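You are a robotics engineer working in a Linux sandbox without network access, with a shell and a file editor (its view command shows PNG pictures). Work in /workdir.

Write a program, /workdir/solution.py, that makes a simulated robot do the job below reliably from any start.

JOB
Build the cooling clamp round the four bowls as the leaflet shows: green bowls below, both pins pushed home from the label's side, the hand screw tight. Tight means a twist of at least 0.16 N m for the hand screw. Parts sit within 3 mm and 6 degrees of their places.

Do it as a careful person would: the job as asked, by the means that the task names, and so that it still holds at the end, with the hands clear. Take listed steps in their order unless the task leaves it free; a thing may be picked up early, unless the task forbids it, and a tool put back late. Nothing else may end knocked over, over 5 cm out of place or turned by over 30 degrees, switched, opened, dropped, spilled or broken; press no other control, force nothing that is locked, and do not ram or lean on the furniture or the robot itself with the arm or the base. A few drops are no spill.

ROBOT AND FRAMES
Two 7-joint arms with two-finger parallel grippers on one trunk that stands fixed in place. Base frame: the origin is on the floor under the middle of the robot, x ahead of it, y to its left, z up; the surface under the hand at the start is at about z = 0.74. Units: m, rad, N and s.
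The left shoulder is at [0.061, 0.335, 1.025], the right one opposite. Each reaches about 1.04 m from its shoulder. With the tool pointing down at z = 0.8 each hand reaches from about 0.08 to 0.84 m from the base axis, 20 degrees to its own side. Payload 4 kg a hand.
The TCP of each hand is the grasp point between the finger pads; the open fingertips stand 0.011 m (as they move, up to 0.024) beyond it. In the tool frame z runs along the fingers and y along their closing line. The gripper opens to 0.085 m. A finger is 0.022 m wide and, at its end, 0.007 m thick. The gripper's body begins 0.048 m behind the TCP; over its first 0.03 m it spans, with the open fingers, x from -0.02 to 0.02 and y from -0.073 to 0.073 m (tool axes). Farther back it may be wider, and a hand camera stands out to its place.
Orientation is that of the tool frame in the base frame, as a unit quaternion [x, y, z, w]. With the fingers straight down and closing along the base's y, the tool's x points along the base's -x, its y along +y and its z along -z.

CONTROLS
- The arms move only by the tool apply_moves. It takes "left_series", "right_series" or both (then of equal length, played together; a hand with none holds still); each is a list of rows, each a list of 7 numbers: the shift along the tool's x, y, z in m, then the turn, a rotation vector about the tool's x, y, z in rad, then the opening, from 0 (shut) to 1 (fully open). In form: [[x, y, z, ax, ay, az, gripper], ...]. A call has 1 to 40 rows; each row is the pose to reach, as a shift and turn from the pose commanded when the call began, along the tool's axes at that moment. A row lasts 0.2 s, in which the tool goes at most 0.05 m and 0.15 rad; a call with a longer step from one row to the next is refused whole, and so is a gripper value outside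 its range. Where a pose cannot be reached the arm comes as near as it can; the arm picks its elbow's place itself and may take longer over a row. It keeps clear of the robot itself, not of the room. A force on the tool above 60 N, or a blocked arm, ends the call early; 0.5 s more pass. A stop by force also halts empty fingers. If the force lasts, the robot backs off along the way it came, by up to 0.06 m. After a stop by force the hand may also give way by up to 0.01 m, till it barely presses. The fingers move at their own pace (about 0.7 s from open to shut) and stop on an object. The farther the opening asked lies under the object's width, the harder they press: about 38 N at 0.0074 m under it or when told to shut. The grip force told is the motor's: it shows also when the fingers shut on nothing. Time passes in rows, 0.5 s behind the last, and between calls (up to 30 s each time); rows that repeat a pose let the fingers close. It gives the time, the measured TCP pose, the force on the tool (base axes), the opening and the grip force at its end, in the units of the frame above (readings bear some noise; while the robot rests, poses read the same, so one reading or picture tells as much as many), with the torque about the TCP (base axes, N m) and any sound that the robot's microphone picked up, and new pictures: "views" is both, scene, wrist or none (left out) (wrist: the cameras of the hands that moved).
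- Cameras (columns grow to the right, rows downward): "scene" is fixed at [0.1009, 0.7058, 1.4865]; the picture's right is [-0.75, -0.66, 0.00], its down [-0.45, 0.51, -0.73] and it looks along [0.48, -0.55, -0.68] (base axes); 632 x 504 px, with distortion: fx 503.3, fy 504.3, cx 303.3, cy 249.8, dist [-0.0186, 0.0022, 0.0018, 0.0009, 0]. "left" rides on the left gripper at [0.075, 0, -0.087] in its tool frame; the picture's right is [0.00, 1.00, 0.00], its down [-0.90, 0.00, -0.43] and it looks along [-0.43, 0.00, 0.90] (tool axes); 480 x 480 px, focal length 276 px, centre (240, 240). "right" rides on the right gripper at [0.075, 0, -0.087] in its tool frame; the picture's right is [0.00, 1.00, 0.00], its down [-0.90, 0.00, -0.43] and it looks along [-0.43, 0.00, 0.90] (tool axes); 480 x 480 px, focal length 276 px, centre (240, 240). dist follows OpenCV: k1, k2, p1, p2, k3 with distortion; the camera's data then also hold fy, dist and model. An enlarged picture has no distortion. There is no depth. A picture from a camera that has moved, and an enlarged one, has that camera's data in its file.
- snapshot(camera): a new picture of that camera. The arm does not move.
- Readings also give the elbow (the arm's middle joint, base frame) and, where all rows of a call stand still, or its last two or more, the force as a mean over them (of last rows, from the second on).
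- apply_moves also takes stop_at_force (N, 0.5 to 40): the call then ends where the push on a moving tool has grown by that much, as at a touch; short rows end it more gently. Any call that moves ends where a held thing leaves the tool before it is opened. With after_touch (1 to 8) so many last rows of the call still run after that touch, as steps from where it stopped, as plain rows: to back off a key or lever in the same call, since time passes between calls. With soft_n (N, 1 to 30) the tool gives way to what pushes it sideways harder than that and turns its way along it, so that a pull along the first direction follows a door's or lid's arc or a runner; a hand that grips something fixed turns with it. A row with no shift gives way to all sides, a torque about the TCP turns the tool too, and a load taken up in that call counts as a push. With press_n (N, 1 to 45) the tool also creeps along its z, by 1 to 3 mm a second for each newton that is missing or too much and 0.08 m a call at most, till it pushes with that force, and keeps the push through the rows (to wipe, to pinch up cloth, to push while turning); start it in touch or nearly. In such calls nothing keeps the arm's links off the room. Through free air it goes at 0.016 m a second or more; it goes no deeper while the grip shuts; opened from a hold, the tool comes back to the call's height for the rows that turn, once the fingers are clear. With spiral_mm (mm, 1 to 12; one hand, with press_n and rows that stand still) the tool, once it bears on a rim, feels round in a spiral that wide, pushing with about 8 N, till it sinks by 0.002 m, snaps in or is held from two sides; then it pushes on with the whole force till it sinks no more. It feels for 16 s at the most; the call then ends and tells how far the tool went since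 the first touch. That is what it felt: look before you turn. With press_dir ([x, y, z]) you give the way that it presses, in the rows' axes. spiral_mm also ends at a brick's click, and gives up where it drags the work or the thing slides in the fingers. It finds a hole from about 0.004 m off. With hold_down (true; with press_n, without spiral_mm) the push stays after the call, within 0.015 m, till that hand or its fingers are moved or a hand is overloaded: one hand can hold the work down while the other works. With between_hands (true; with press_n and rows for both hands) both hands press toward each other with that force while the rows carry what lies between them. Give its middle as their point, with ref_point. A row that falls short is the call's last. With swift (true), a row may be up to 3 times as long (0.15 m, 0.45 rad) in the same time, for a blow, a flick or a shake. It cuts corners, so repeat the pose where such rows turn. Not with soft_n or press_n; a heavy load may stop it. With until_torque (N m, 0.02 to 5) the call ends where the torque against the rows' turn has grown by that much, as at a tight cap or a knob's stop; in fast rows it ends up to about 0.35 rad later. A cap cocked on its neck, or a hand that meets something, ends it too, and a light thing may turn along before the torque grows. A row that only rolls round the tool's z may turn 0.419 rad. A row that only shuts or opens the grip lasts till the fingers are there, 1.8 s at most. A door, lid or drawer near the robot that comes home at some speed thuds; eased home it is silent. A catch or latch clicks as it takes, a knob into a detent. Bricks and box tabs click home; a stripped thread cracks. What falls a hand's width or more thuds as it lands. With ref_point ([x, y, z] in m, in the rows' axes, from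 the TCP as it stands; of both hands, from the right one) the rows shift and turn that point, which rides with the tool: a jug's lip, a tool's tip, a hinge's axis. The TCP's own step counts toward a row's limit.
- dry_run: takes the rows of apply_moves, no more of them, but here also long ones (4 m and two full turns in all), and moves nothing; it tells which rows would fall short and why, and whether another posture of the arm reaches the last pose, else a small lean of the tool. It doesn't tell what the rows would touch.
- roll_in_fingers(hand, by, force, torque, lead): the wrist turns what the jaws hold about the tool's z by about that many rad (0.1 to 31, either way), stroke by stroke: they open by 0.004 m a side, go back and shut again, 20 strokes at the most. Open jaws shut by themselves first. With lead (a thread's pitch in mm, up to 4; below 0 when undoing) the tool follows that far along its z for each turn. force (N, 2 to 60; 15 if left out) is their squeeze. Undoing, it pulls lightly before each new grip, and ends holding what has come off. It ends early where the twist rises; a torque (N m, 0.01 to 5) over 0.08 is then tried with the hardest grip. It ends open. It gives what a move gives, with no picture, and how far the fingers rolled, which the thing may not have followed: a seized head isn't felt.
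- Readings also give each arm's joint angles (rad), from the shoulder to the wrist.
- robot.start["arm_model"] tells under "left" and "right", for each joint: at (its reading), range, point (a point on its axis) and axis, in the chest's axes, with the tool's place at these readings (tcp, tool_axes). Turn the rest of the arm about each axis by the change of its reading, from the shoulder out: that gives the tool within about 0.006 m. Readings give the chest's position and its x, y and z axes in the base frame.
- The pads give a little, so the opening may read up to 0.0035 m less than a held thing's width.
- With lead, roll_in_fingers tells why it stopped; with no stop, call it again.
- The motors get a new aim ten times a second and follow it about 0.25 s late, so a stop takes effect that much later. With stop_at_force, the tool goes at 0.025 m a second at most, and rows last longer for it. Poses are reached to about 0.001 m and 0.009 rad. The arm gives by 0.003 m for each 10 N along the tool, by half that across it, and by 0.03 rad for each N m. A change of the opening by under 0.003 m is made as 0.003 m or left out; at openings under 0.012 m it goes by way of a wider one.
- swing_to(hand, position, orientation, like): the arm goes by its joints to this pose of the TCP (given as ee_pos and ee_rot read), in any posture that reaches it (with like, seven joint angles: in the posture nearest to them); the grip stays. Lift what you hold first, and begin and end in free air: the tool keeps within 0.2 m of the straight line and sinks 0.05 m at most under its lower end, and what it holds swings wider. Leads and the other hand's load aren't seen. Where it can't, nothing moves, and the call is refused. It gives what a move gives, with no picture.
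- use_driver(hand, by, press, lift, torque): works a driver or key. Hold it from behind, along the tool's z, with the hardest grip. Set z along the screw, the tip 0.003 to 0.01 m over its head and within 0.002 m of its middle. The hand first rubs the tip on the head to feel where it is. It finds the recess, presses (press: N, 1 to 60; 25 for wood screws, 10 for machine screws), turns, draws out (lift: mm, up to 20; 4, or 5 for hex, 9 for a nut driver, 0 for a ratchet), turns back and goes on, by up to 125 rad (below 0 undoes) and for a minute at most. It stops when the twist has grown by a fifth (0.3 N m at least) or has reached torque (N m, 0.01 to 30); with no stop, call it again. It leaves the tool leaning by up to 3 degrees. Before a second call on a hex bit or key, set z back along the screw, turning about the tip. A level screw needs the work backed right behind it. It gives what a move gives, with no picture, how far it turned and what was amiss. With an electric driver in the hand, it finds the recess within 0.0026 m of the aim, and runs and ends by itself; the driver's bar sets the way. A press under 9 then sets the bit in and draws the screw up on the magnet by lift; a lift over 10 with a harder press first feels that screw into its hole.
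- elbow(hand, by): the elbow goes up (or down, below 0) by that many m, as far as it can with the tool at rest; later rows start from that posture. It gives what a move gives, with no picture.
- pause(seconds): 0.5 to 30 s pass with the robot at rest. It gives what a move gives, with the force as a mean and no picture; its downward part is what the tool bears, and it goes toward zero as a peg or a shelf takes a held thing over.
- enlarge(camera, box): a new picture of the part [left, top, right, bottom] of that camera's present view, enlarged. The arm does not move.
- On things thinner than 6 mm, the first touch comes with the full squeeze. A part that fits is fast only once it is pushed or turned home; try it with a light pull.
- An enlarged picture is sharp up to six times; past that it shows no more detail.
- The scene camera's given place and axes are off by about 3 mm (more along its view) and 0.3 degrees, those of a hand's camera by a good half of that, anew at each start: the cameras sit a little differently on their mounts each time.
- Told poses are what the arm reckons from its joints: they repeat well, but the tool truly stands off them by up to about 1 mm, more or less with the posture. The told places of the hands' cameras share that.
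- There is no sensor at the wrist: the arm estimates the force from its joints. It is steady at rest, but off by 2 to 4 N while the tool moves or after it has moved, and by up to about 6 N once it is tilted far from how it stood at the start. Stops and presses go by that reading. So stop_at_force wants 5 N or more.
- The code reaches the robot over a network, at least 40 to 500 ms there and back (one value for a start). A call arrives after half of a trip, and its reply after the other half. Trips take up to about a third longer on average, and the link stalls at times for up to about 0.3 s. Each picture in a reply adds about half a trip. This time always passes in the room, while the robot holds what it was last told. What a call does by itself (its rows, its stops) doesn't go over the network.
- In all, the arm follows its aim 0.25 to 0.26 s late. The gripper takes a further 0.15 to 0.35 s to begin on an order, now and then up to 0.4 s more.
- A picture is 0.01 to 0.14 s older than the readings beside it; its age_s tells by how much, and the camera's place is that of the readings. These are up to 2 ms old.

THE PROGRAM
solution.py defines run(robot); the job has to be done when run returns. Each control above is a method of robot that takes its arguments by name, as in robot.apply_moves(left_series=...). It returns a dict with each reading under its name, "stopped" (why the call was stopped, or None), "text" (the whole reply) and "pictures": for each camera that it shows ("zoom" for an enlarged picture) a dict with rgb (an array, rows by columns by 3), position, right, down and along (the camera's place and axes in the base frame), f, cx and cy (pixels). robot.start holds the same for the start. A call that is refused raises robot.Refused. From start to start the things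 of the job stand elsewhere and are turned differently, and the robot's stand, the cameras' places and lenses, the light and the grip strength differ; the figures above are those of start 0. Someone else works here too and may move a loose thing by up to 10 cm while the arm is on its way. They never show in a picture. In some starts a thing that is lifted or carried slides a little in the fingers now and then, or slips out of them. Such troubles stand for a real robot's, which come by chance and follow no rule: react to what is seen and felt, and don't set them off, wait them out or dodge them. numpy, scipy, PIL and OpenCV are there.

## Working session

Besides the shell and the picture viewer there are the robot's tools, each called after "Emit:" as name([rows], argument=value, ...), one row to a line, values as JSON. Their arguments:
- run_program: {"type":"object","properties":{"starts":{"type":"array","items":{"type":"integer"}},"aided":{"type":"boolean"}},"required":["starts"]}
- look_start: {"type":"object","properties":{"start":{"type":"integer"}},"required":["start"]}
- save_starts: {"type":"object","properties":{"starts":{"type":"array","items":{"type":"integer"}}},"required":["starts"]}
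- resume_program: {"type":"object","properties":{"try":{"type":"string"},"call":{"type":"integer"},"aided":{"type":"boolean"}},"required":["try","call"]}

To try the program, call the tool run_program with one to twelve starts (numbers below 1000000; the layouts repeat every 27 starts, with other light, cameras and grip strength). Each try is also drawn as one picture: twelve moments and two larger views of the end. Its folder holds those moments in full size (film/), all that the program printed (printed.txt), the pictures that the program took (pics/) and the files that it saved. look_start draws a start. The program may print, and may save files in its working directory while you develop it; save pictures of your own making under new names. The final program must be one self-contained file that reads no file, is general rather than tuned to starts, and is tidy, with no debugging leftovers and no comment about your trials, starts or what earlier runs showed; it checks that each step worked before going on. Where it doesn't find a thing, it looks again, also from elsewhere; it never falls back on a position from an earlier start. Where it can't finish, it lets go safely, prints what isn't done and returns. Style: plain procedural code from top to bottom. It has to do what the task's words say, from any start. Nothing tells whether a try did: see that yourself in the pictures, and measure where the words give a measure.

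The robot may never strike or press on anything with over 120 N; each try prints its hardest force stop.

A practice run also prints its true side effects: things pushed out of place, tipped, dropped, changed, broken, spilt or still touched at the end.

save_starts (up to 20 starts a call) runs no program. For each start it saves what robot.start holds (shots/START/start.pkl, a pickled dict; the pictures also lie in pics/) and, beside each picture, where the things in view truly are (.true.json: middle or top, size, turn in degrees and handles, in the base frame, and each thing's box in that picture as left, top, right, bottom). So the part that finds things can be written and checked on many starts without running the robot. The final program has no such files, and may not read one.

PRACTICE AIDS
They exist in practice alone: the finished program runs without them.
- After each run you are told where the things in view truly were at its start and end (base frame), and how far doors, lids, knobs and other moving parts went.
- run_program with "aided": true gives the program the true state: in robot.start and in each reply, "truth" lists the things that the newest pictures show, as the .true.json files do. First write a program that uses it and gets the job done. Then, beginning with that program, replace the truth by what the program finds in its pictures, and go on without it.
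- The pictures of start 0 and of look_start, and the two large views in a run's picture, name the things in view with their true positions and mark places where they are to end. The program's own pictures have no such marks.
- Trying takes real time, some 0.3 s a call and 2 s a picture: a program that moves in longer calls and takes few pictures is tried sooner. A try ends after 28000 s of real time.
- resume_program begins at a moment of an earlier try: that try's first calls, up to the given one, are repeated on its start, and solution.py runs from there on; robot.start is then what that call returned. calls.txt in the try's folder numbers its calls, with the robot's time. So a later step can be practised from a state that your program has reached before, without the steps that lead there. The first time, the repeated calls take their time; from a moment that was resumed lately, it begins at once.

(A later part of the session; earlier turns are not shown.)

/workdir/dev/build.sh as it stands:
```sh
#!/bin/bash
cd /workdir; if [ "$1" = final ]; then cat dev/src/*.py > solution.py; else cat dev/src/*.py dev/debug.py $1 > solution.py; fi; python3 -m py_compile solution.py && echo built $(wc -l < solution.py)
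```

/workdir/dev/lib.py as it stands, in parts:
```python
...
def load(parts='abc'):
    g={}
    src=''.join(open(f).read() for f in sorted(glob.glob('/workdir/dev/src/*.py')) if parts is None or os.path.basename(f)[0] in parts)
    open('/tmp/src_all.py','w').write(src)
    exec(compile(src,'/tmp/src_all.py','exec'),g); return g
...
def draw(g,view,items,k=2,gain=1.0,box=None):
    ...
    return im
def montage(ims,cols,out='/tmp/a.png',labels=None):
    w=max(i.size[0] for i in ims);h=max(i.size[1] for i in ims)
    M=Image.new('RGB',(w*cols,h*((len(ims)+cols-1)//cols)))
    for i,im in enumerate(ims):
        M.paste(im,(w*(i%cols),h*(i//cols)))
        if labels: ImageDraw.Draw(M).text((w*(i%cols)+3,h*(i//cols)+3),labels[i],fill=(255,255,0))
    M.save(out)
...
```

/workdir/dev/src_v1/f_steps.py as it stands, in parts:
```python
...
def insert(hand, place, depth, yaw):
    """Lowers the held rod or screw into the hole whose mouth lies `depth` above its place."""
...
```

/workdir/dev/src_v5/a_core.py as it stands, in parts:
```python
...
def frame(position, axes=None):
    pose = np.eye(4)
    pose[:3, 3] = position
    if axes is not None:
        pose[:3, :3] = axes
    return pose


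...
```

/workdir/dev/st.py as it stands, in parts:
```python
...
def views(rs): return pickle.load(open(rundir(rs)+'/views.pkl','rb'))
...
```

View /workdir/runs/025_start111/film.png

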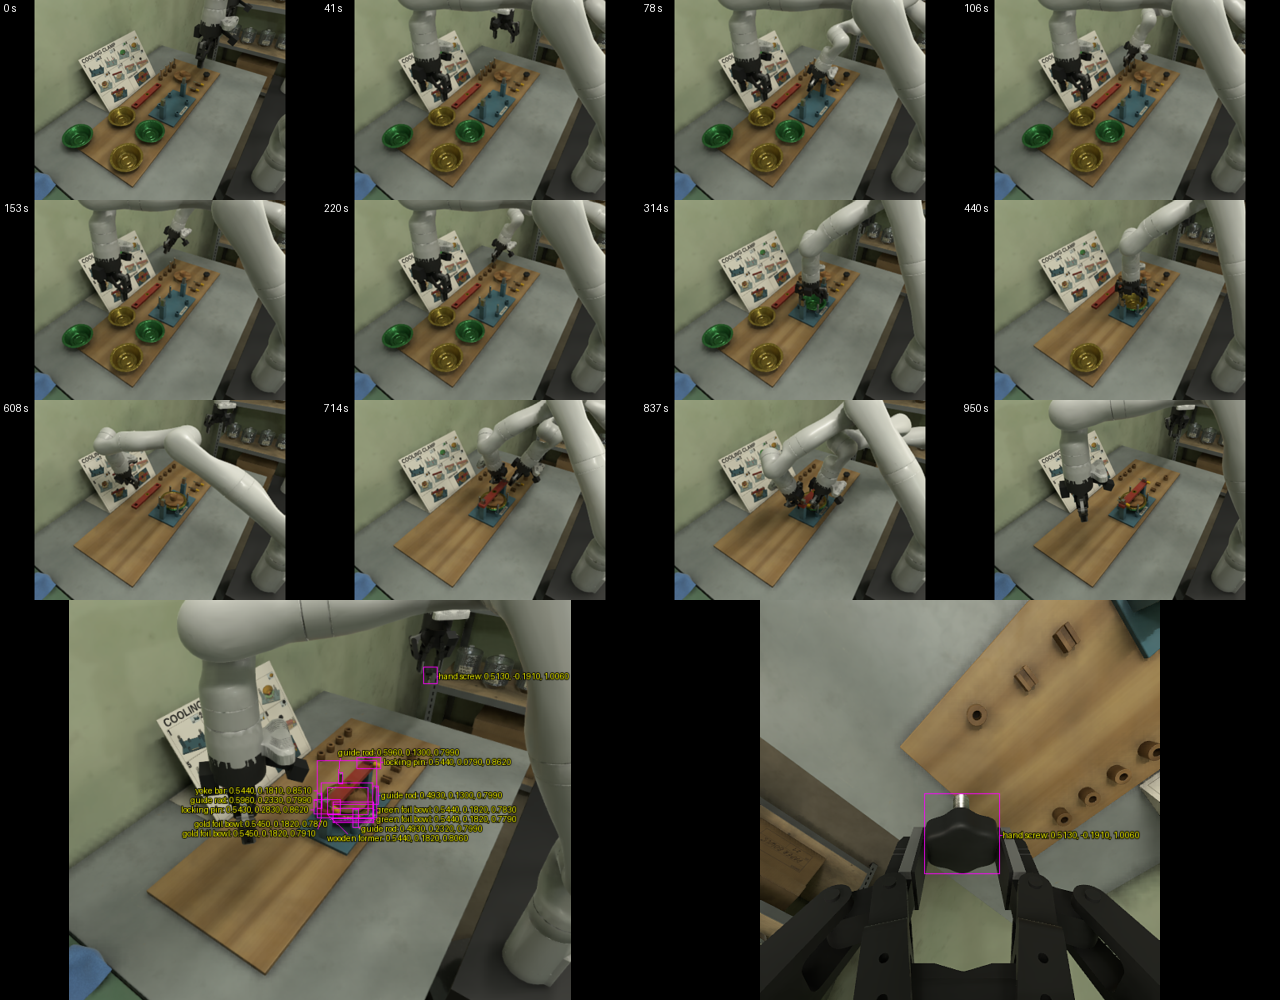

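View /workdir/runs/025_start113/film.png

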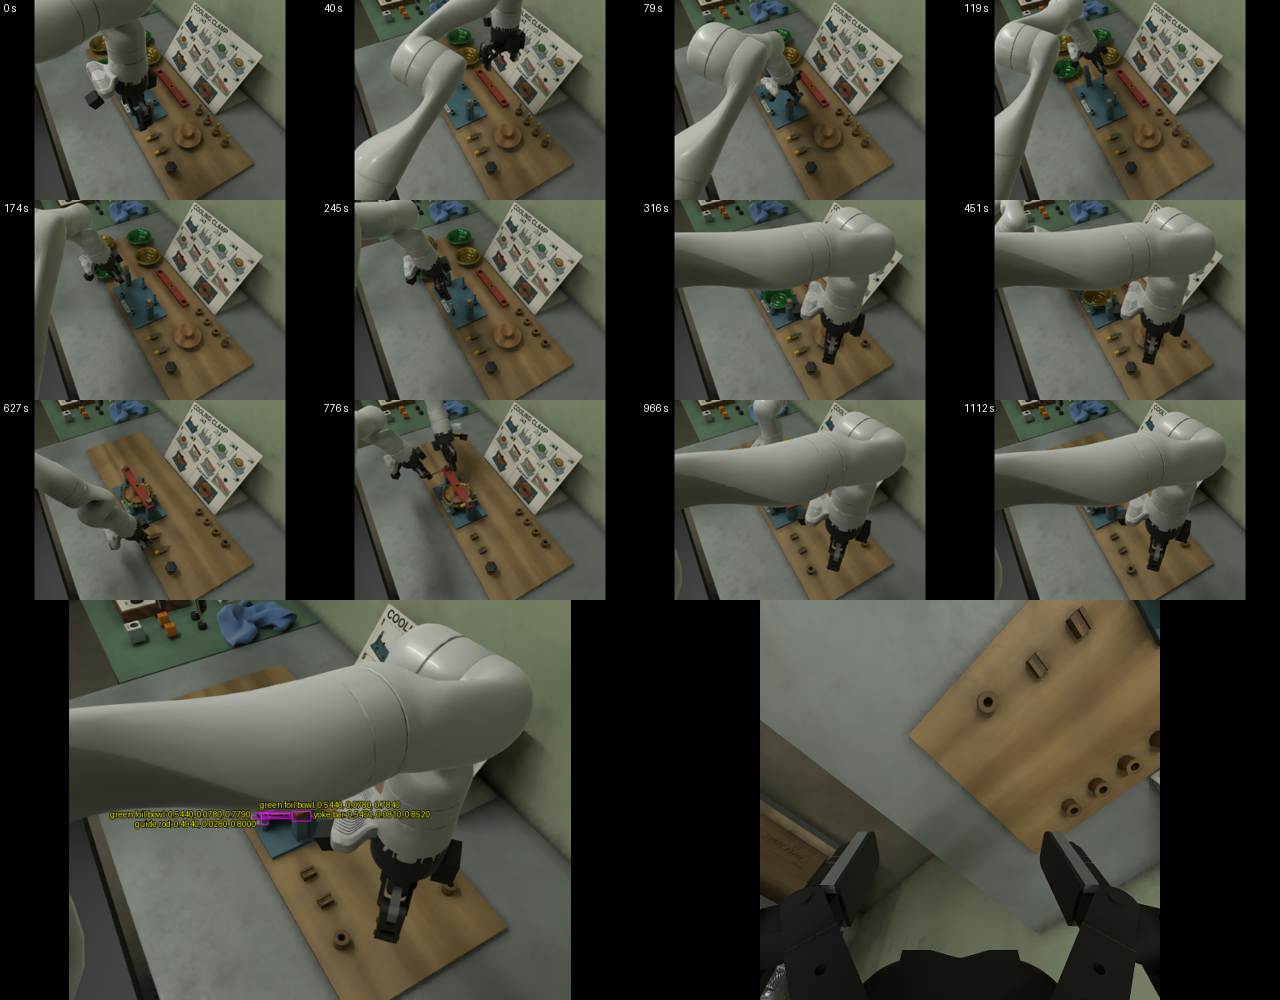

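View /workdir/runs/025_start118/film.png

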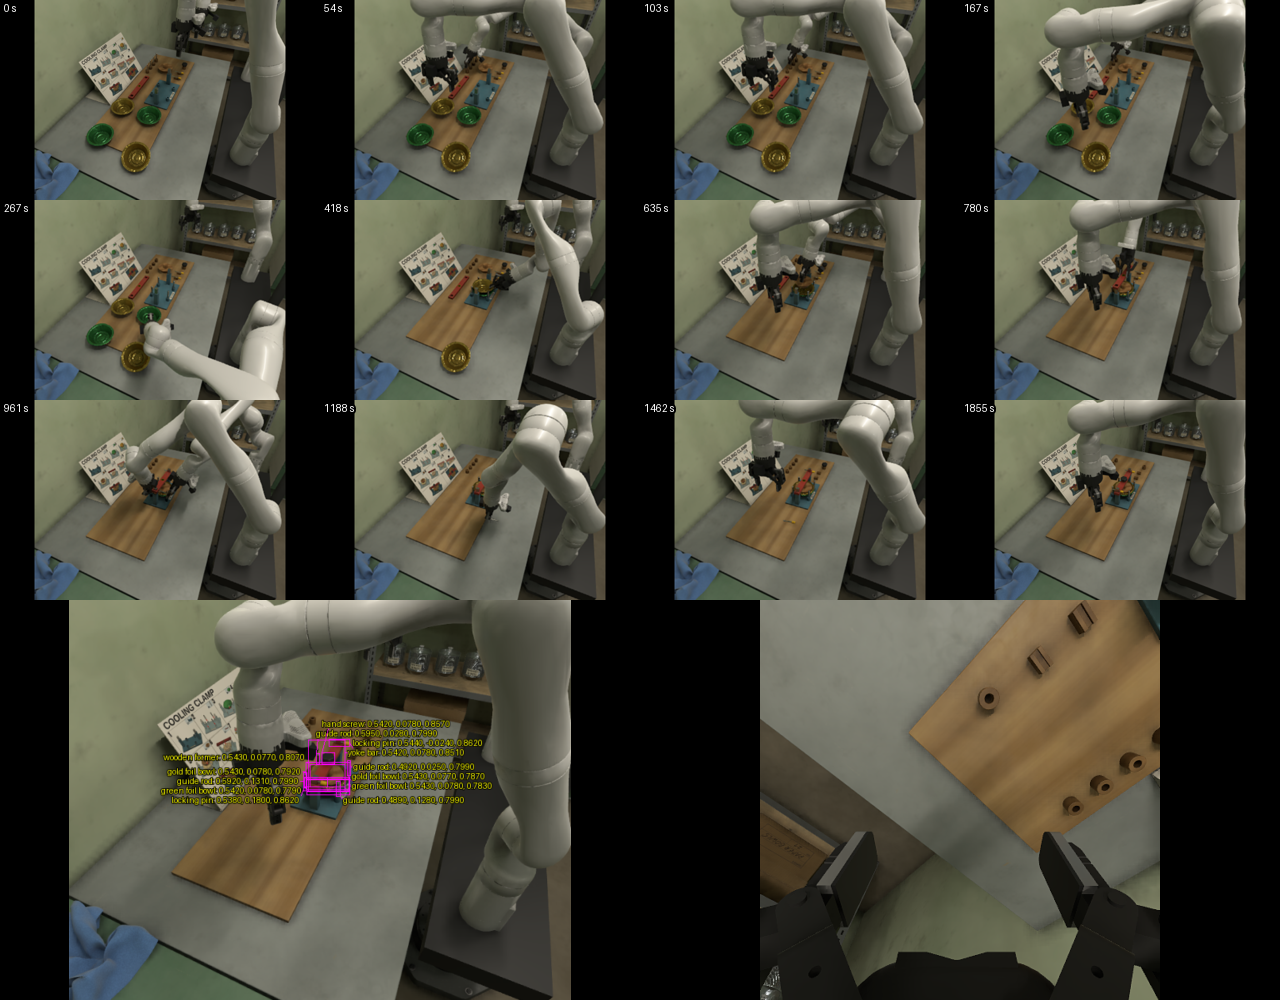

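```bash
cd /workdir; cat dev/resume.py; ls runs/025_start113/pics | head -12; cat runs/025_start113/pics/$(ls runs/025_start113/pics | sed -n 21p); ls runs/025_start118/pics | wc -l; sed -n 440,481p runs/025_start111/calls.txt | tr '\n' ';'
```

```text
"""python3 dev/resume.py RUN.START 'step name' [extra.py] : builds a solution that goes on from that step"""
import sys,glob,pickle,base64,subprocess
r,s=sys.argv[1].split('.'); d=glob.glob(f'/workdir/runs/{int(r):03d}_start{s}')[0]
CK=pickle.load(open(d+'/ck.pkl','rb')); call,(name,st)=[(c,x) for c,x in CK.items() if x[0]==sys.argv[2]][0]
open('/tmp/res.py','w').write(f'''
import base64 as _b64
def start_up(robot):
    state.update(_pk.loads(_b64.b64decode({base64.b64encode(pickle.dumps(st))!r}))); state['robot']=robot; state['reading'].update(robot.start); _N[0]={call}
    for t in state['things']: t['outline']=globals()[t['outline']]
    STEPS[:]=STEPS[[s[0] for s in STEPS].index({name!r}):]
'''+(open(sys.argv[3]).read() if len(sys.argv)>3 else ''))
subprocess.run(['/workdir/dev/build.sh','/tmp/res.py']); print('resume',d.split('/')[-1],'call',call)
000_left.json
000_left.png
000_right.json
000_right.png
000_scene.json
000_scene.png
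004_right.json
004_right.png
006_zoom.json
006_zoom.png
007_zoom.json
007_zoom.png
{"position": [0.5938, -0.1132, 1.1393], "right": [1.0, -0.0005, -0.0025], "down": [0.0006, -0.9025, 0.4306], "along": [-0.0025, -0.4306, -0.9025], "f": 1657.4, "cx": 618.0, "cy": 1104.0, "age_s": 0.02}528
440 813.9 s snapshot;441 815.3 s apply_moves;442 818.1 s apply_moves;443 819.8 s apply_moves;444 820.2 s snapshot;445 820.7 s enlarge;446 823.8 s apply_moves;447 825.5 s apply_moves;448 827.6 s apply_moves;449 829.4 s apply_moves;450 830.8 s apply_moves;451 832.6 s apply_moves;452 833.8 s apply_moves;453 837.0 s apply_moves;454 840.5 s apply_moves;455 843.1 s apply_moves;456 844.5 s apply_moves;457 847.2 s apply_moves;458 853.2 s apply_moves;459 855.4 s apply_moves;460 855.8 s dry_run;461 862.5 s apply_moves;462 864.2 s apply_moves;463 864.5 s snapshot;464 865.0 s enlarge;465 870.9 s apply_moves;466 871.2 s snapshot;467 871.9 s enlarge;468 872.5 s dry_run;469 878.8 s apply_moves;470 880.0 s apply_moves;471 880.3 s enlarge;472 882.6 s apply_moves;473 883.0 s enlarge;474 889.1 s apply_moves;475 894.7 s apply_moves;476 895.9 s apply_moves;477 897.1 s apply_moves;478 900.0 s apply_moves;479 902.0 s apply_moves;480 904.3 s apply_moves;481 904.6 s dry_run;
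```

```bash
cd /workdir; cat > dev/pm.py <<'EOF'
"""python3 dev/pm.py RUN.START from to [size] [cols] : montage of the program's own pictures -> /tmp/a.png"""
import sys,glob,cv2,numpy as np,os
r,s=sys.argv[1].split('.'); d=glob.glob(f'/workdir/runs/{int(r):03d}_start{s}')[0]
fs=sorted(glob.glob(d+'/pics/*.png'),key=lambda f:int(os.path.basename(f).split('_')[0]))
if ',' in sys.argv[2]:
    want=[int(x) for x in sys.argv[2].split(',') if x]; fs=[f for f in fs if int(os.path.basename(f).split('_')[0]) in want]
else: fs=[f for f in fs if int(sys.argv[2])<=int(os.path.basename(f).split('_')[0])<=int(sys.argv[3])]
S=int(sys.argv[4]) if len(sys.argv)>4 else 240; C=int(sys.argv[5]) if len(sys.argv)>5 else 6
im=[]
for f in fs:
    a=cv2.resize(cv2.imread(f),(S,S),interpolation=cv2.INTER_AREA); cv2.putText(a,os.path.basename(f)[:-4],(3,14),0,.5,(0,255,255),1); im.append(a)
while len(im)%C: im.append(np.zeros((S,S,3),np.uint8))
cv2.imwrite('/tmp/a.png',np.vstack([np.hstack(im[i:i+C]) for i in range(0,len(im),C)])); print(len(fs))
EOF
python3 dev/pm.py 25.113 225 335 220 7
```

```text
32
```

View /tmp/a.png

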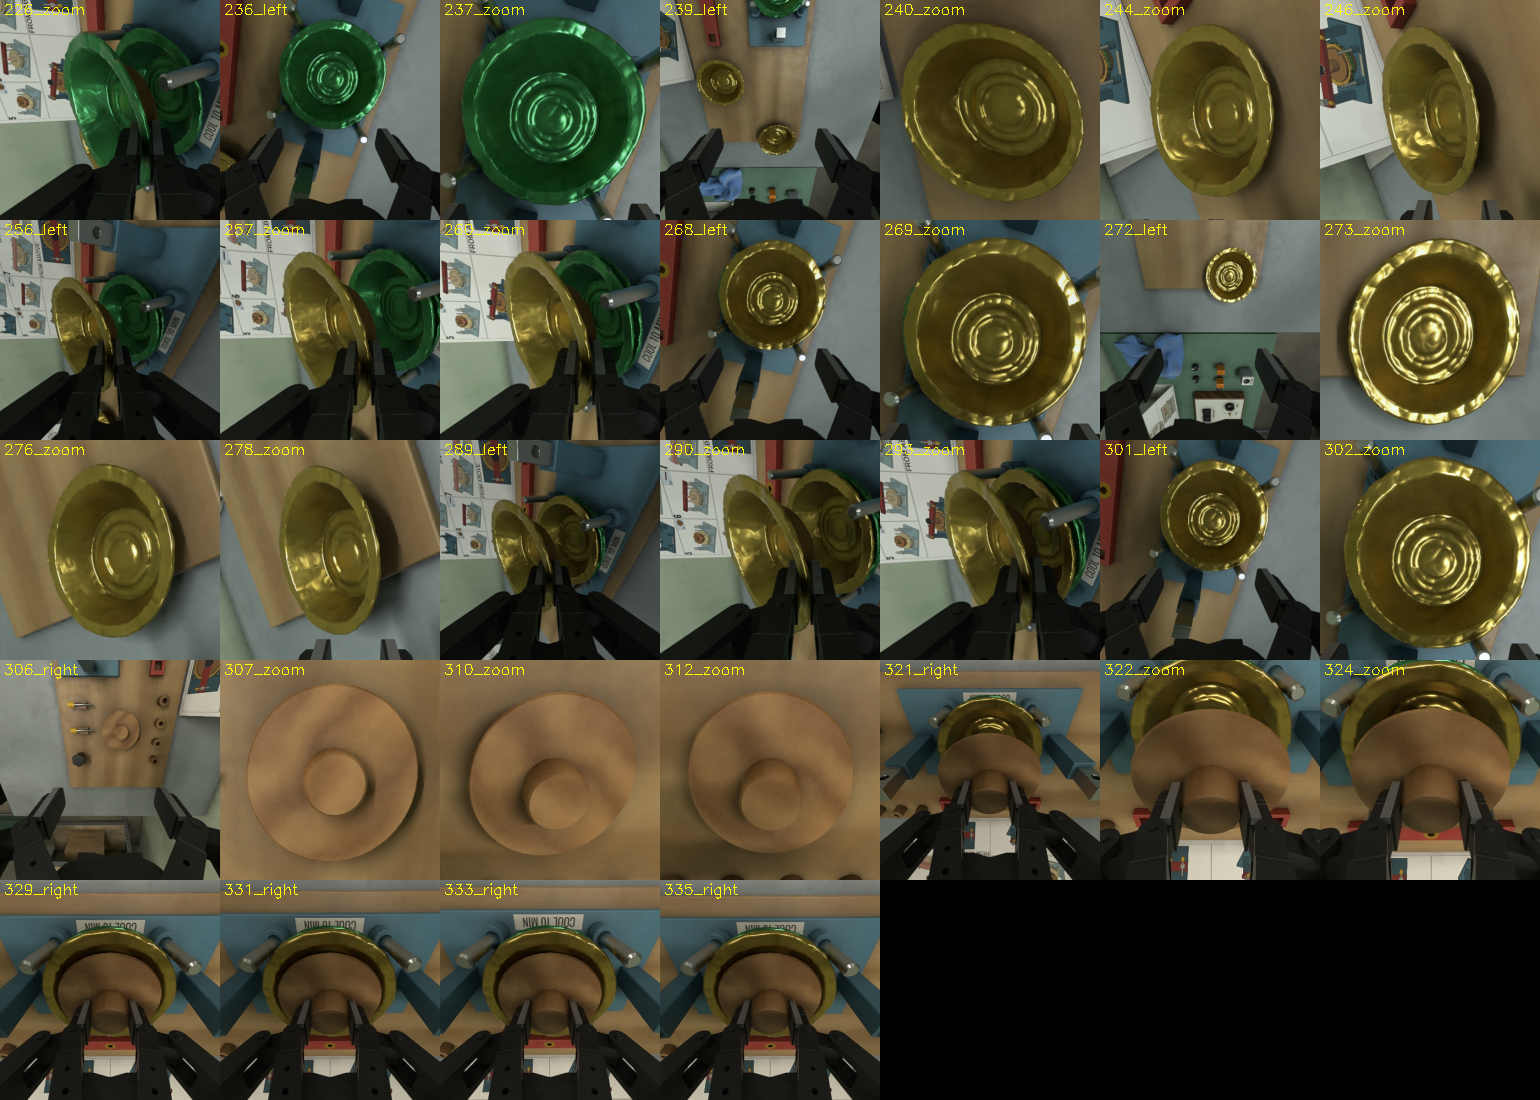

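```bash
cd /workdir; cat dev/lib.py | head -40; python3 dev/pm.py 25.113 336 500 200 8
```

```text
import glob,json,pickle,sys,os
import numpy as np
from PIL import Image, ImageDraw
def load(parts='abc'):
    g={}
    src=''.join(open(f).read() for f in sorted(glob.glob('/workdir/dev/src/*.py')) if parts is None or os.path.basename(f)[0] in parts)
    open('/tmp/src_all.py','w').write(src)
    exec(compile(src,'/tmp/src_all.py','exec'),g); return g
def shot(s,h):
    st=pickle.load(open(f'/workdir/shots/{s}/start.pkl','rb'))
    T=json.load(open(f'/workdir/shots/{s}/pics/000_{h}.true.json'))['things']
    return st,st['pictures'][h],T
def draw(g,view,items,k=2,gain=1.0,box=None):
    c=view['colour']; G=c[...,0]-(c[...,1]+c[...,2])/3
    rgb=np.clip((np.exp(np.dstack([G+c[...,1],G,G+c[...,2]])+5.1)-8)*gain,0,255).astype(np.uint8)
    im=Image.fromarray(rgb); o=np.zeros(2)
    if box is not None: im=im.crop(box); o=np.array(box[:2])
    im=im.resize((int(im.size[0]*k),int(im.size[1]*k)),Image.BICUBIC); d=ImageDraw.Draw(im)
    for outline,pose,col in items:
        rows=outline(g['carry'](np.linalg.inv(pose),view['eye'])); P=g['carry'](pose,rows[:,:3])
        P=P[g['visible'](view,P,g['project'](view,P))]
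        for u,v in (g['project'](view,P)+0.5-o)*k: d.ellipse([u-1,v-1,u+1,v+1],fill=col)
    return im
def montage(ims,cols,out='/tmp/a.png',labels=None):
    w=max(i.size[0] for i in ims);h=max(i.size[1] for i in ims)
    M=Image.new('RGB',(w*cols,h*((len(ims)+cols-1)//cols)))
    for i,im in enumerate(ims):
        M.paste(im,(w*(i%cols),h*(i//cols)))
        if labels: ImageDraw.Draw(M).text((w*(i%cols)+3,h*(i//cols)+3),labels[i],fill=(255,255,0))
    M.save(out)
np.set_printoptions(precision=4,suppress=True,linewidth=180)
def residuals(g,view,outline,pose,reach=6,faint=0.05):
    """per point offset (mm, along image normal = outward) ; nan if unseen"""
    rows=outline(g['carry'](np.linalg.inv(pose),view['eye'])); P=g['carry'](pose,rows[:,:3]); px=g['project'](view,P)
    d=g['unit'](g['project'](view,P+1e-4*rows[:,3:6]@pose[:3,:3].T)-px); n=d[:,::-1]*[-1,1]
    c,step=g['edge_profiles'](view,px,n,rows[:,6:],reach); r=np.arange(len(c))
    pk=np.argmax(c*np.exp(-0.5*((np.arange(33)-16)/7.)**2),1).clip(1,31); b,t,a=(c[r,pk+k] for k in(-1,0,1))
    off=(pk-16+(0.5*(a-b)/np.maximum(2*t-a-b,1e-6)).clip(-1,1))*step*np.linalg.norm(P-view['eye'],axis=1)/view['f']*1000
    ok=(t>faint)&g['visible'](view,P,px)
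    return np.where(ok,off,np.nan)
42
```

View /tmp/a.png

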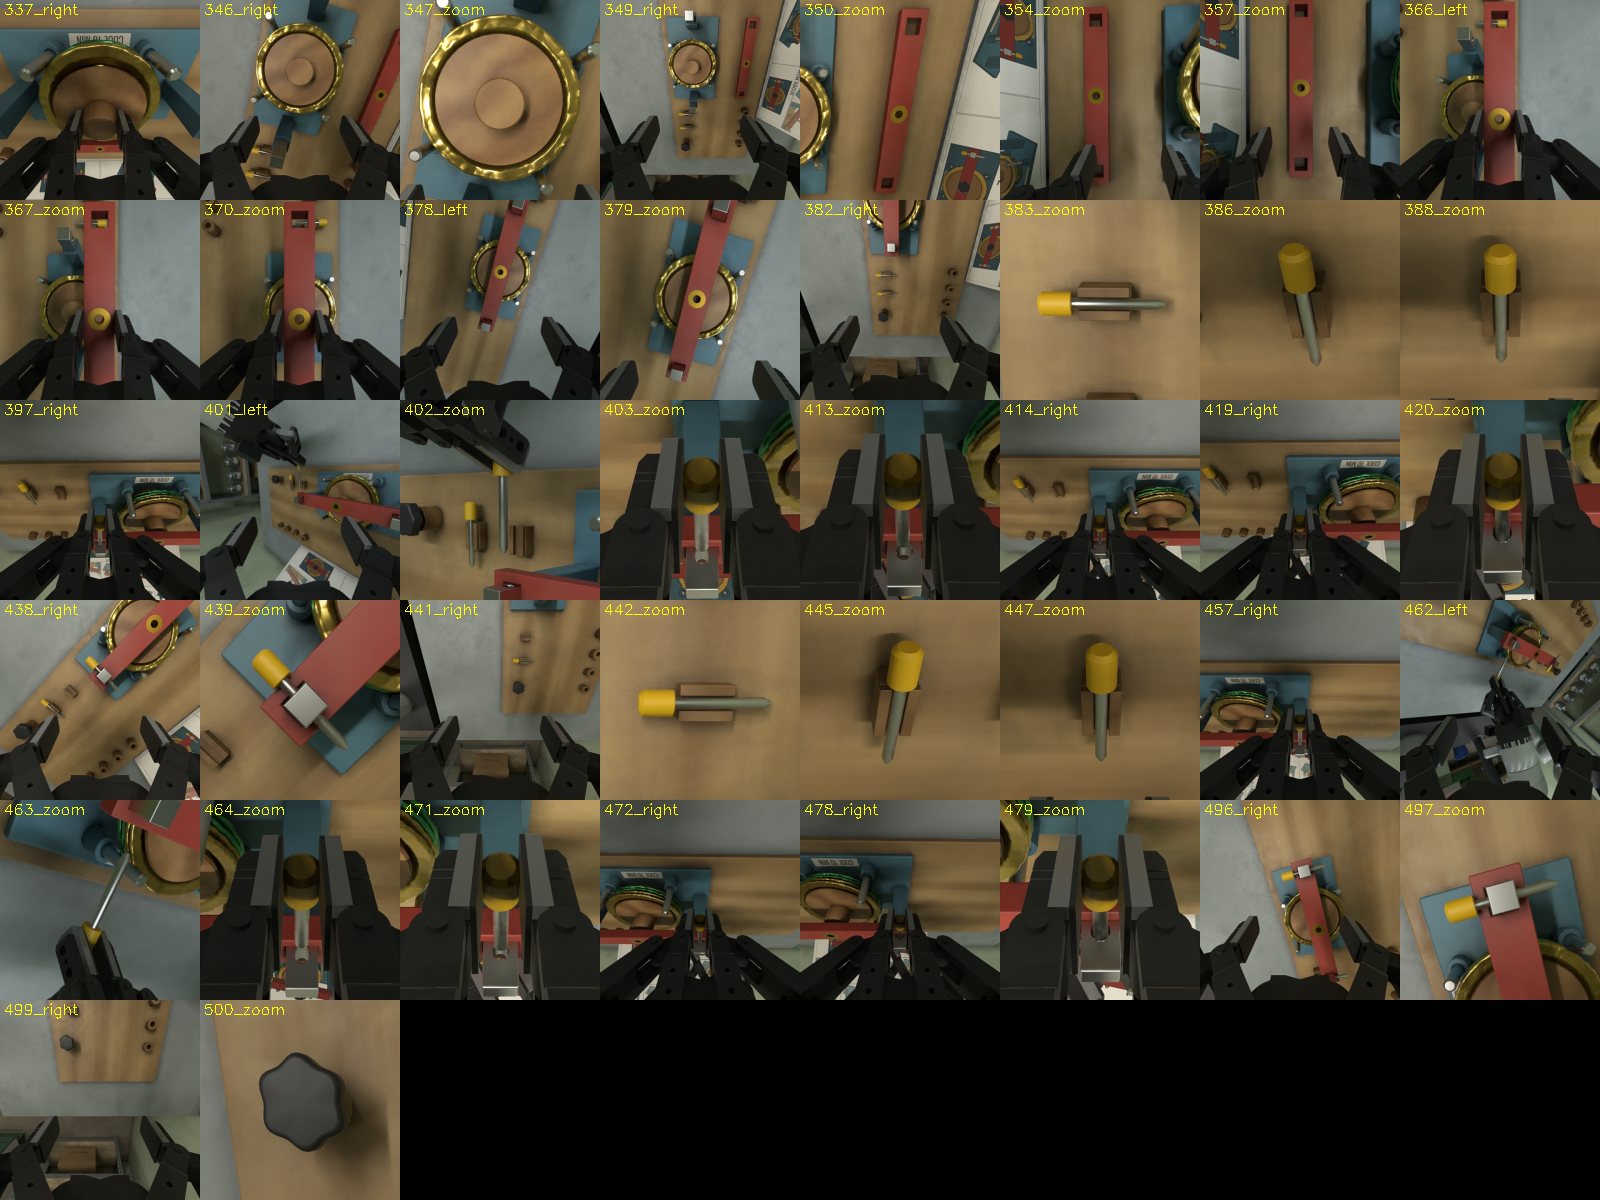

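```bash
cd /workdir; cat > dev/t_stack.py <<'EOF'
import sys; sys.path.insert(0,'/workdir/dev')
from lib import *
g=load(None); frame,X,Y,Z,st=[g[k] for k in('frame','X','Y','Z','state')]
r,s=sys.argv[1].split('.'); d=glob.glob(f'/workdir/runs/{int(r):03d}_start{s}')[0]; y0=float(sys.argv[2])
def pic(f):
    j=json.load(open(f[:-4]+'.json')); j['rgb']=np.array(Image.open(f).convert('RGB')); return j
grey={h:g['grey_level'](pic(f'{d}/pics/000_{h}.png')['rgb']) for h in('left','right')}
st.update(base=frame((.545,y0,.762)),built=[(k,p) for _,k,p,_ in g['STEPS'][:8]],board=.752)
ims=[];L=[]
for n in sys.argv[3].split(','):
    f=glob.glob(f'{d}/pics/{int(n):03d}_*.png')[0]; h=f.split('_')[-1][:-4]; h=h if h!='zoom' else last; last=h
    p=pic(f); v=g['make_view'](p,grey[h],p['position'])
    if 'zoom' not in f: b,sup=g['fit_base'](v,st['base'],.004); st['base']=b
    place=st['built'][-1][1]
    rim,sr=g['fit_part']([g['behind'](v,g['built_solids'](['rod']))],'gold bowl',b@place,g['freedoms']([.003*X,.003*Y,.002*Z],[X,Y]))
    print(n,'base',(b[:3,3]*1000).round(1),'%.2f'%sup,'rim',((rim-b@place)[:3,3]*1000).round(1),'lean',np.degrees(rim[:2,2]).round(1),'%.2f'%sr)
    ims.append(draw(g,v,[(g['gold_outline'],rim,'red'),(g['base_outline'],b,'cyan')],k=1)); L.append(n)
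montage(ims,3,labels=L)
EOF
python3 dev/t_stack.py 25.113 .08 301,302,329,331,333,335,337,346,347
```

```text
301 base [545.4  80.  763.3] 0.47 rim [-0.4 -1.2 -0.4] lean [0.  0.1] 0.58
302 base [545.4  80.  763.3] 0.47 rim [-0.6 -1.5 -0.3] lean [0.  0.1] 0.49
329 base [543.   80.5 762.2] 0.84 rim [-3.2 -1.1  1.2] lean [-0.1  0.3] 0.83
331 base [543.1  80.7 762. ] 0.91 rim [-1.3 -0.3  1.6] lean [0.  0.3] 0.82
333 base [542.8  80.6 762.2] 0.90 rim [1.7 0.7 2.4] lean [-0.3  0.2] 0.85
335 base [543.   80.5 762.2] 0.90 rim [-4.2 -0.6  2.6] lean [-0.2  0.1] 0.80
337 base [543.   80.4 762.2] 0.91 rim [-1.4 -0.2  2.9] lean [-0.1  0.2] 0.81
346 base [544.2  82.8 763.1] 0.94 rim [0.8 0.1 0.6] lean [-0. -0.] 0.93
347 base [544.2  82.8 763.1] 0.94 rim [-0.5  0.5  2.9] lean [ 0. -0.] 1.00
```

View /tmp/a.png

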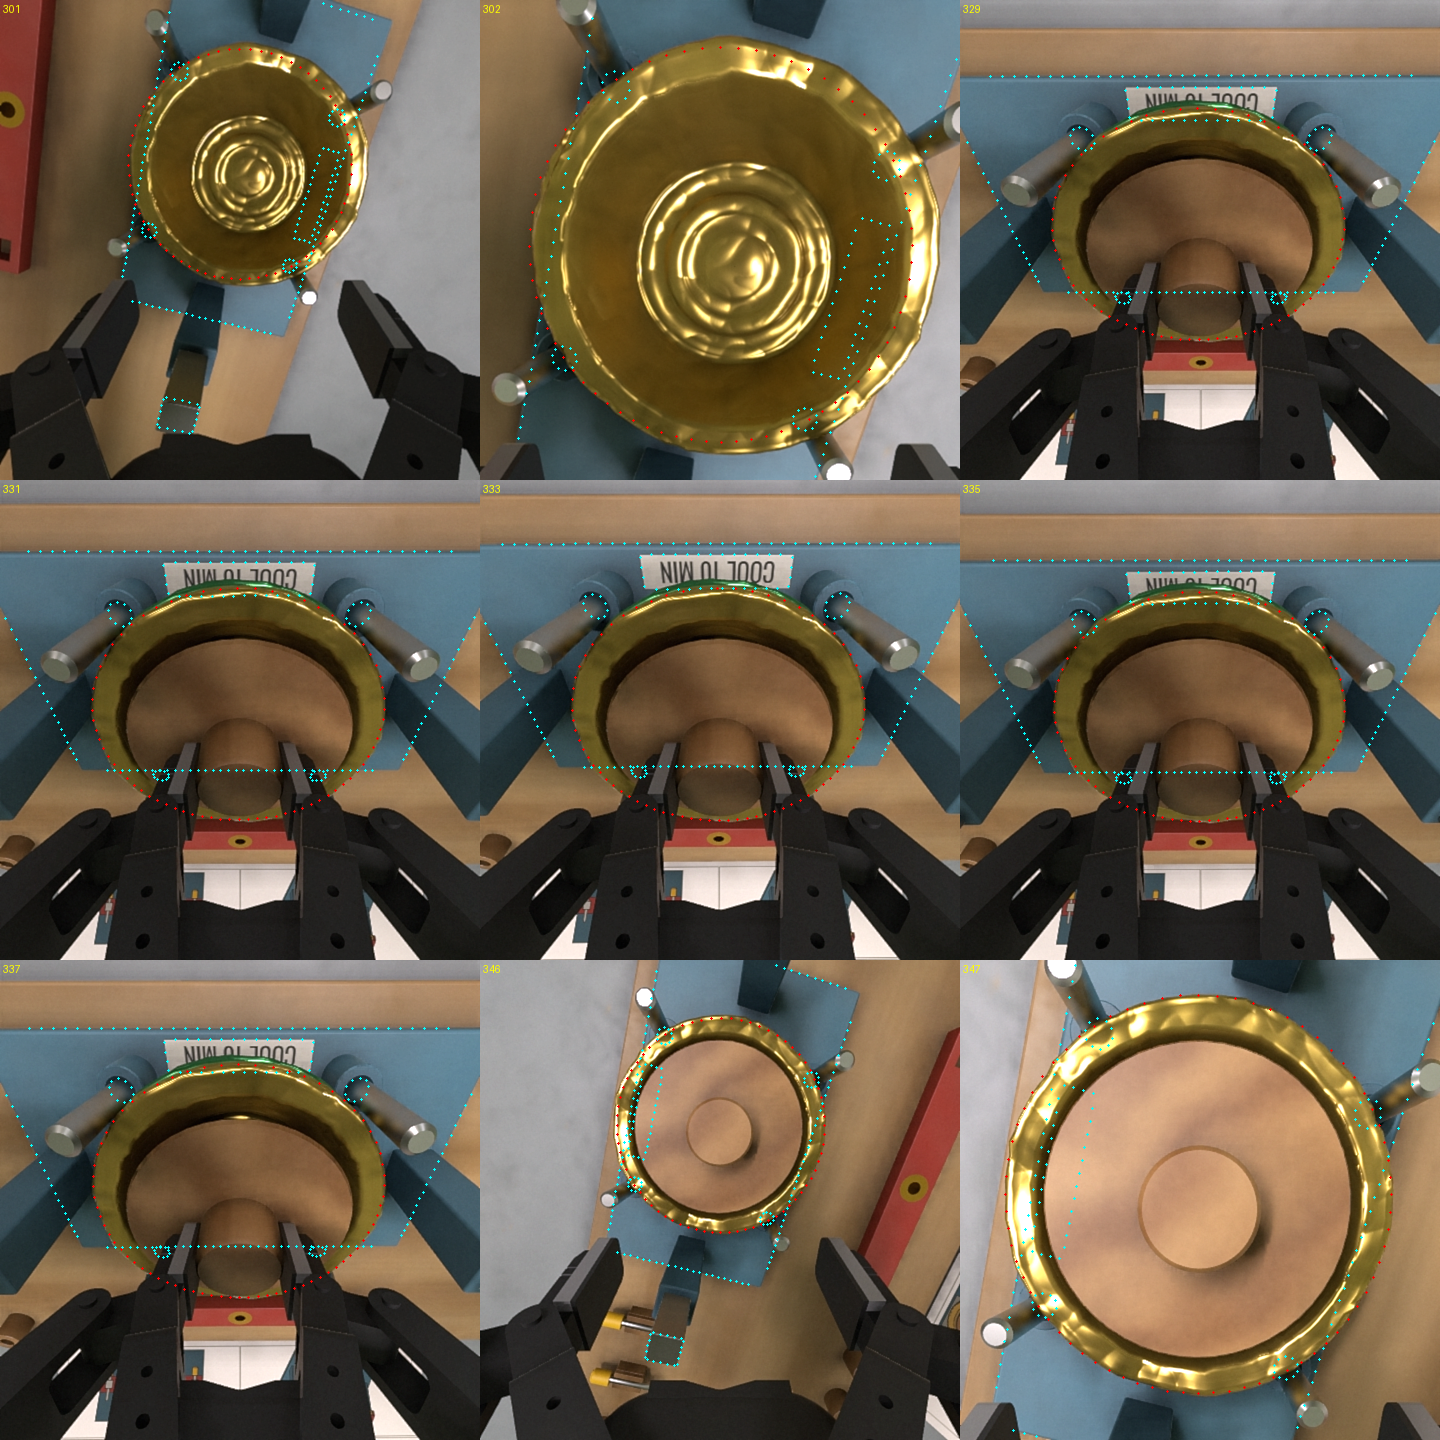

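```bash
cd /workdir; cat > dev/t_drift.py <<'EOF'
import sys,glob,pickle,numpy as np
for d in sorted(sum([glob.glob(f'/workdir/runs/{a}') for a in sys.argv[1:]],[])):
    try: V=pickle.load(open(d+'/views.pkl','rb'))
    except Exception: continue
    out=[];last=None;seen=None
    for i,v in enumerate(V):
        T=v['truth'] or []
        if T is seen: continue
        seen=T
        b=[t for t in T if t['name']=='clamp base']
        if not b: continue
        c=np.array(b[0]['centre']); nb=len(v['state']['built'])
        if nb<8: continue
        B=sorted([np.array(t['centre']) for t in T if 'bowl' in t['name']],key=lambda p:p[2]); F=[np.array(t['centre']) for t in T if 'former' in t['name']]
        if not B or not F or np.hypot(*(F[0]-c)[:2])>.01 or F[0][2]>.815: continue
        s='top %s F %s'%(((B[-1]-c*[1,1,0])*1000).round(1).tolist(),((F[0]-c*[1,1,0])*1000).round(1).tolist())
        if s!=last: out.append(f"  {v['call']} n{nb} {v['who'].split('<')[1][:9]} {s}")
        last=s
    print(d.split('/')[-1]); print('\n'.join(out))
EOF
python3 dev/t_drift.py '024_start2[0-6]' '024_start[34]*' | sed 's/\.0//g' | cut -c1-80 | pr -2 -t -w 150
```

```text
024_start20								   024_start26
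  372 n8 put_forme top [-3, -1, 791] F [-1, 0, 806]			     306 n8 put_forme top [-4, 0, 791] F [0, -1, 806]
  374 n8 put_forme top [0, 0, 792] F [2, 1, 807]			     308 n8 put_forme top [-1, 0, 791] F [2, 0, 806]
  381 n8 inspect top [-3, 0, 793] F [0, 0, 808]				     310 n8 put_forme top [1, 0, 792] F [5, 0, 809]
  406 n8 put_forme top [-4, -1, 792] F [-1, -1, 808]			     317 n8 inspect top [0, 0, 791] F [-1, 0, 806]
  408 n8 put_forme top [0, 0, 793] F [3, 0, 809]			     464 n11 inspect top [0, 0, 791] F [-1, -1, 806]
  414 n8 inspect top [-1, 0, 793] F [1, 0, 808]				     502 n12 inspect top [0, 0, 791] F [-2, -1, 806]
  433 n9 look_past top [-1, 0, 792] F [1, 0, 808]			   024_start31
  497 n10 inspect top [0, 0, 792] F [1, 0, 808]				     294 n8 put_forme top [2, 0, 790] F [-1, -1, 805]
  614 n12 inspect top [1, 1, 792] F [2, 0, 808]				     296 n8 put_forme top [-1, 2, 791] F [-3, 1, 806]
  632 n12 inspect top [0, 1, 792] F [2, 0, 808]				     298 n8 put_forme top [0, 1, 791] F [1, -2, 809]
024_start21								     300 n8 put_forme top [0, 0, 792] F [3, -2, 807]
  343 n8 put_forme top [-4, -2, 791] F [-2, -1, 806]			     307 n8 inspect top [0, 1, 791] F [0, 0, 806]
  345 n8 put_forme top [0, 0, 792] F [3, 1, 808]			     393 n10 inspect top [1, 1, 791] F [1, 1, 806]
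  352 n8 inspect top [0, 0, 792] F [0, -1, 807]				     410 n11 look_past top [1, 0, 791] F [1, 0, 806]
  422 n10 look_past top [0, 0, 792] F [0, 0, 807]			     447 n11 inspect top [0, 1, 791] F [0, 0, 806]
  439 n10 inspect top [0, -1, 792] F [0, -1, 807]			     492 n12 inspect top [0, 1, 791] F [1, 0, 806]
  459 n11 take_stoc top [0, 0, 792] F [0, -1, 807]			   024_start35
  566 n12 inspect top [0, 0, 791] F [1, 0, 807]				     299 n8 put_forme top [-4, -1, 790] F [-1, 0, 805]
024_start22								     301 n8 put_forme top [1, -1, 791] F [3, 0, 807]
  315 n8 put_forme top [-3, -1, 790] F [-1, 0, 805]			     308 n8 inspect top [1, 0, 791] F [0, 0, 806]
  317 n8 put_forme top [1, 0, 791] F [3, 0, 807]			     338 n9 inspect top [0, 0, 791] F [0, 0, 806]
  324 n8 inspect top [1, 0, 791] F [0, 1, 806]				     451 n11 inspect top [0, -1, 791] F [0, 0, 806]
  439 n10 inspect top [1, 0, 791] F [1, 1, 806]				   024_start41
  497 n11 inspect top [1, 0, 791] F [0, 1, 806]				     297 n8 put_forme top [-2, -1, 792] F [0, 0, 807]
  550 n12 inspect top [0, 0, 791] F [0, 1, 806]				     299 n8 put_forme top [0, 0, 792] F [1, 1, 807]
024_start23								     306 n8 inspect top [-1, -1, 793] F [0, 1, 808]
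									     435 n10 inspect top [-2, -1, 792] F [0, 0, 808]
024_start24								     473 n11 look_past top [-2, -1, 792] F [0, 0, 807]
  343 n8 put_forme top [1, 1, 791] F [-1, 0, 806]			     544 n12 inspect top [-1, -1, 791] F [0, 0, 807]
  350 n8 inspect top [2, 0, 792] F [1, 1, 807]				   024_start44
  368 n9 look_past top [2, 0, 791] F [0, 1, 807]			     309 n8 put_forme top [2, 0, 792] F [-1, -1, 807]
  476 n10 look_past top [2, 0, 791] F [0, 0, 807]			     311 n8 put_forme top [-2, -1, 792] F [-4, -2, 808]
  494 n10 inspect top [2, 0, 791] F [1, 0, 806]				     313 n8 put_forme top [-2, -1, 792] F [2, 1, 811]
024_start25								     315 n8 put_forme top [-1, 0, 792] F [4, 1, 810]
  312 n8 put_forme top [-4, 0, 792] F [-1, 0, 807]			     322 n8 inspect top [-1, 0, 792] F [0, 0, 807]
  314 n8 put_forme top [-1, -1, 792] F [2, 0, 807]			     428 n10 inspect top [0, 0, 792] F [0, 0, 807]
  316 n8 put_forme top [0, 0, 792] F [3, 3, 809]			     462 n11 look_at_l top [-1, 0, 792] F [0, 0, 807]
  322 n8 inspect top [0, 0, 792] F [0, 1, 807]				     468 n11 look_past top [-1, -1, 792] F [0, -1, 807]
  433 n10 inspect top [0, 0, 792] F [0, 0, 807]				     486 n11 inspect top [-1, -1, 792] F [-1, -1, 807]
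  489 n11 inspect top [1, 0, 792] F [0, 0, 807]				     532 n12 inspect top [-1, -1, 791] F [0, -1, 806]
  564 n12 inspect top [1, 0, 792] F [1, 0, 807]
```

```bash
cd /workdir; ls runs/025_start113/pics | grep png | tail -14 | tr '\n' ' '; sed -i "s/g\['STEPS'\]\[:8\]\]/g['STEPS'][:int(sys.argv[4]) if len(sys.argv)>4 else 8]]/; s/place=st\['built'\]\[-1\]\[1\]/place=st['built'][7][1]/; s/g\['built_solids'\](\['rod'\])/g['built_solids'](['rod','yoke'])+g['solids_of']('base',b)[1:5]/; s/st\['base'\],.004)/st['base'],.006)/" dev/t_stack.py; python3 dev/t_stack.py 25.113 .08 378,379,438,496,$(ls runs/025_start113/pics | grep -E '(left|right).png' | tail -4 | cut -d_ -f1 | tr '\n' ',' | sed 's/,$//') 10
```

```text
496_right.png 497_zoom.png 499_right.png 500_zoom.png 503_zoom.png 505_zoom.png 514_right.png 515_zoom.png 519_zoom.png 527_right.png 528_zoom.png 532_left.png 548_left.png 549_zoom.png 378 base [544.8  78.  765.9] 0.97 rim [ 1.1 -0.4 -0.2] lean [-0.  0.] 0.95
379 base [544.8  78.  765.9] 0.97 rim [ 1.1 -0.4 -0. ] lean [-0.  0.] 0.93
438 base [544.2  82.2 763.2] 0.96 rim [ 0.7  2.9 -1. ] lean [0.1 0.1] 0.74
496 base [545.4  83.7 763.1] 0.76 rim [ 0.4 -2.6 -0.6] lean [ 0.1 -0.4] 0.83
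514 base [543.4  81.1 762.2] 0.91 rim [-1.4  0.3  0.6] lean [-0.7 -0.1] 0.88
527 base [544.3  83.4 762.8] 0.93 rim [ 1.1 -0.1 -0.1] lean [-0.  0.] 0.95
532 base [544.6  81.7 762.2] 0.57 rim [ 0.4 -1.2  1.6] lean [-0.1 -0.2] 0.81
548 base [546.2  80.  765.7] 0.86 rim [-0.3 -3.  -0.7] lean [0.  0.1] 0.97
```

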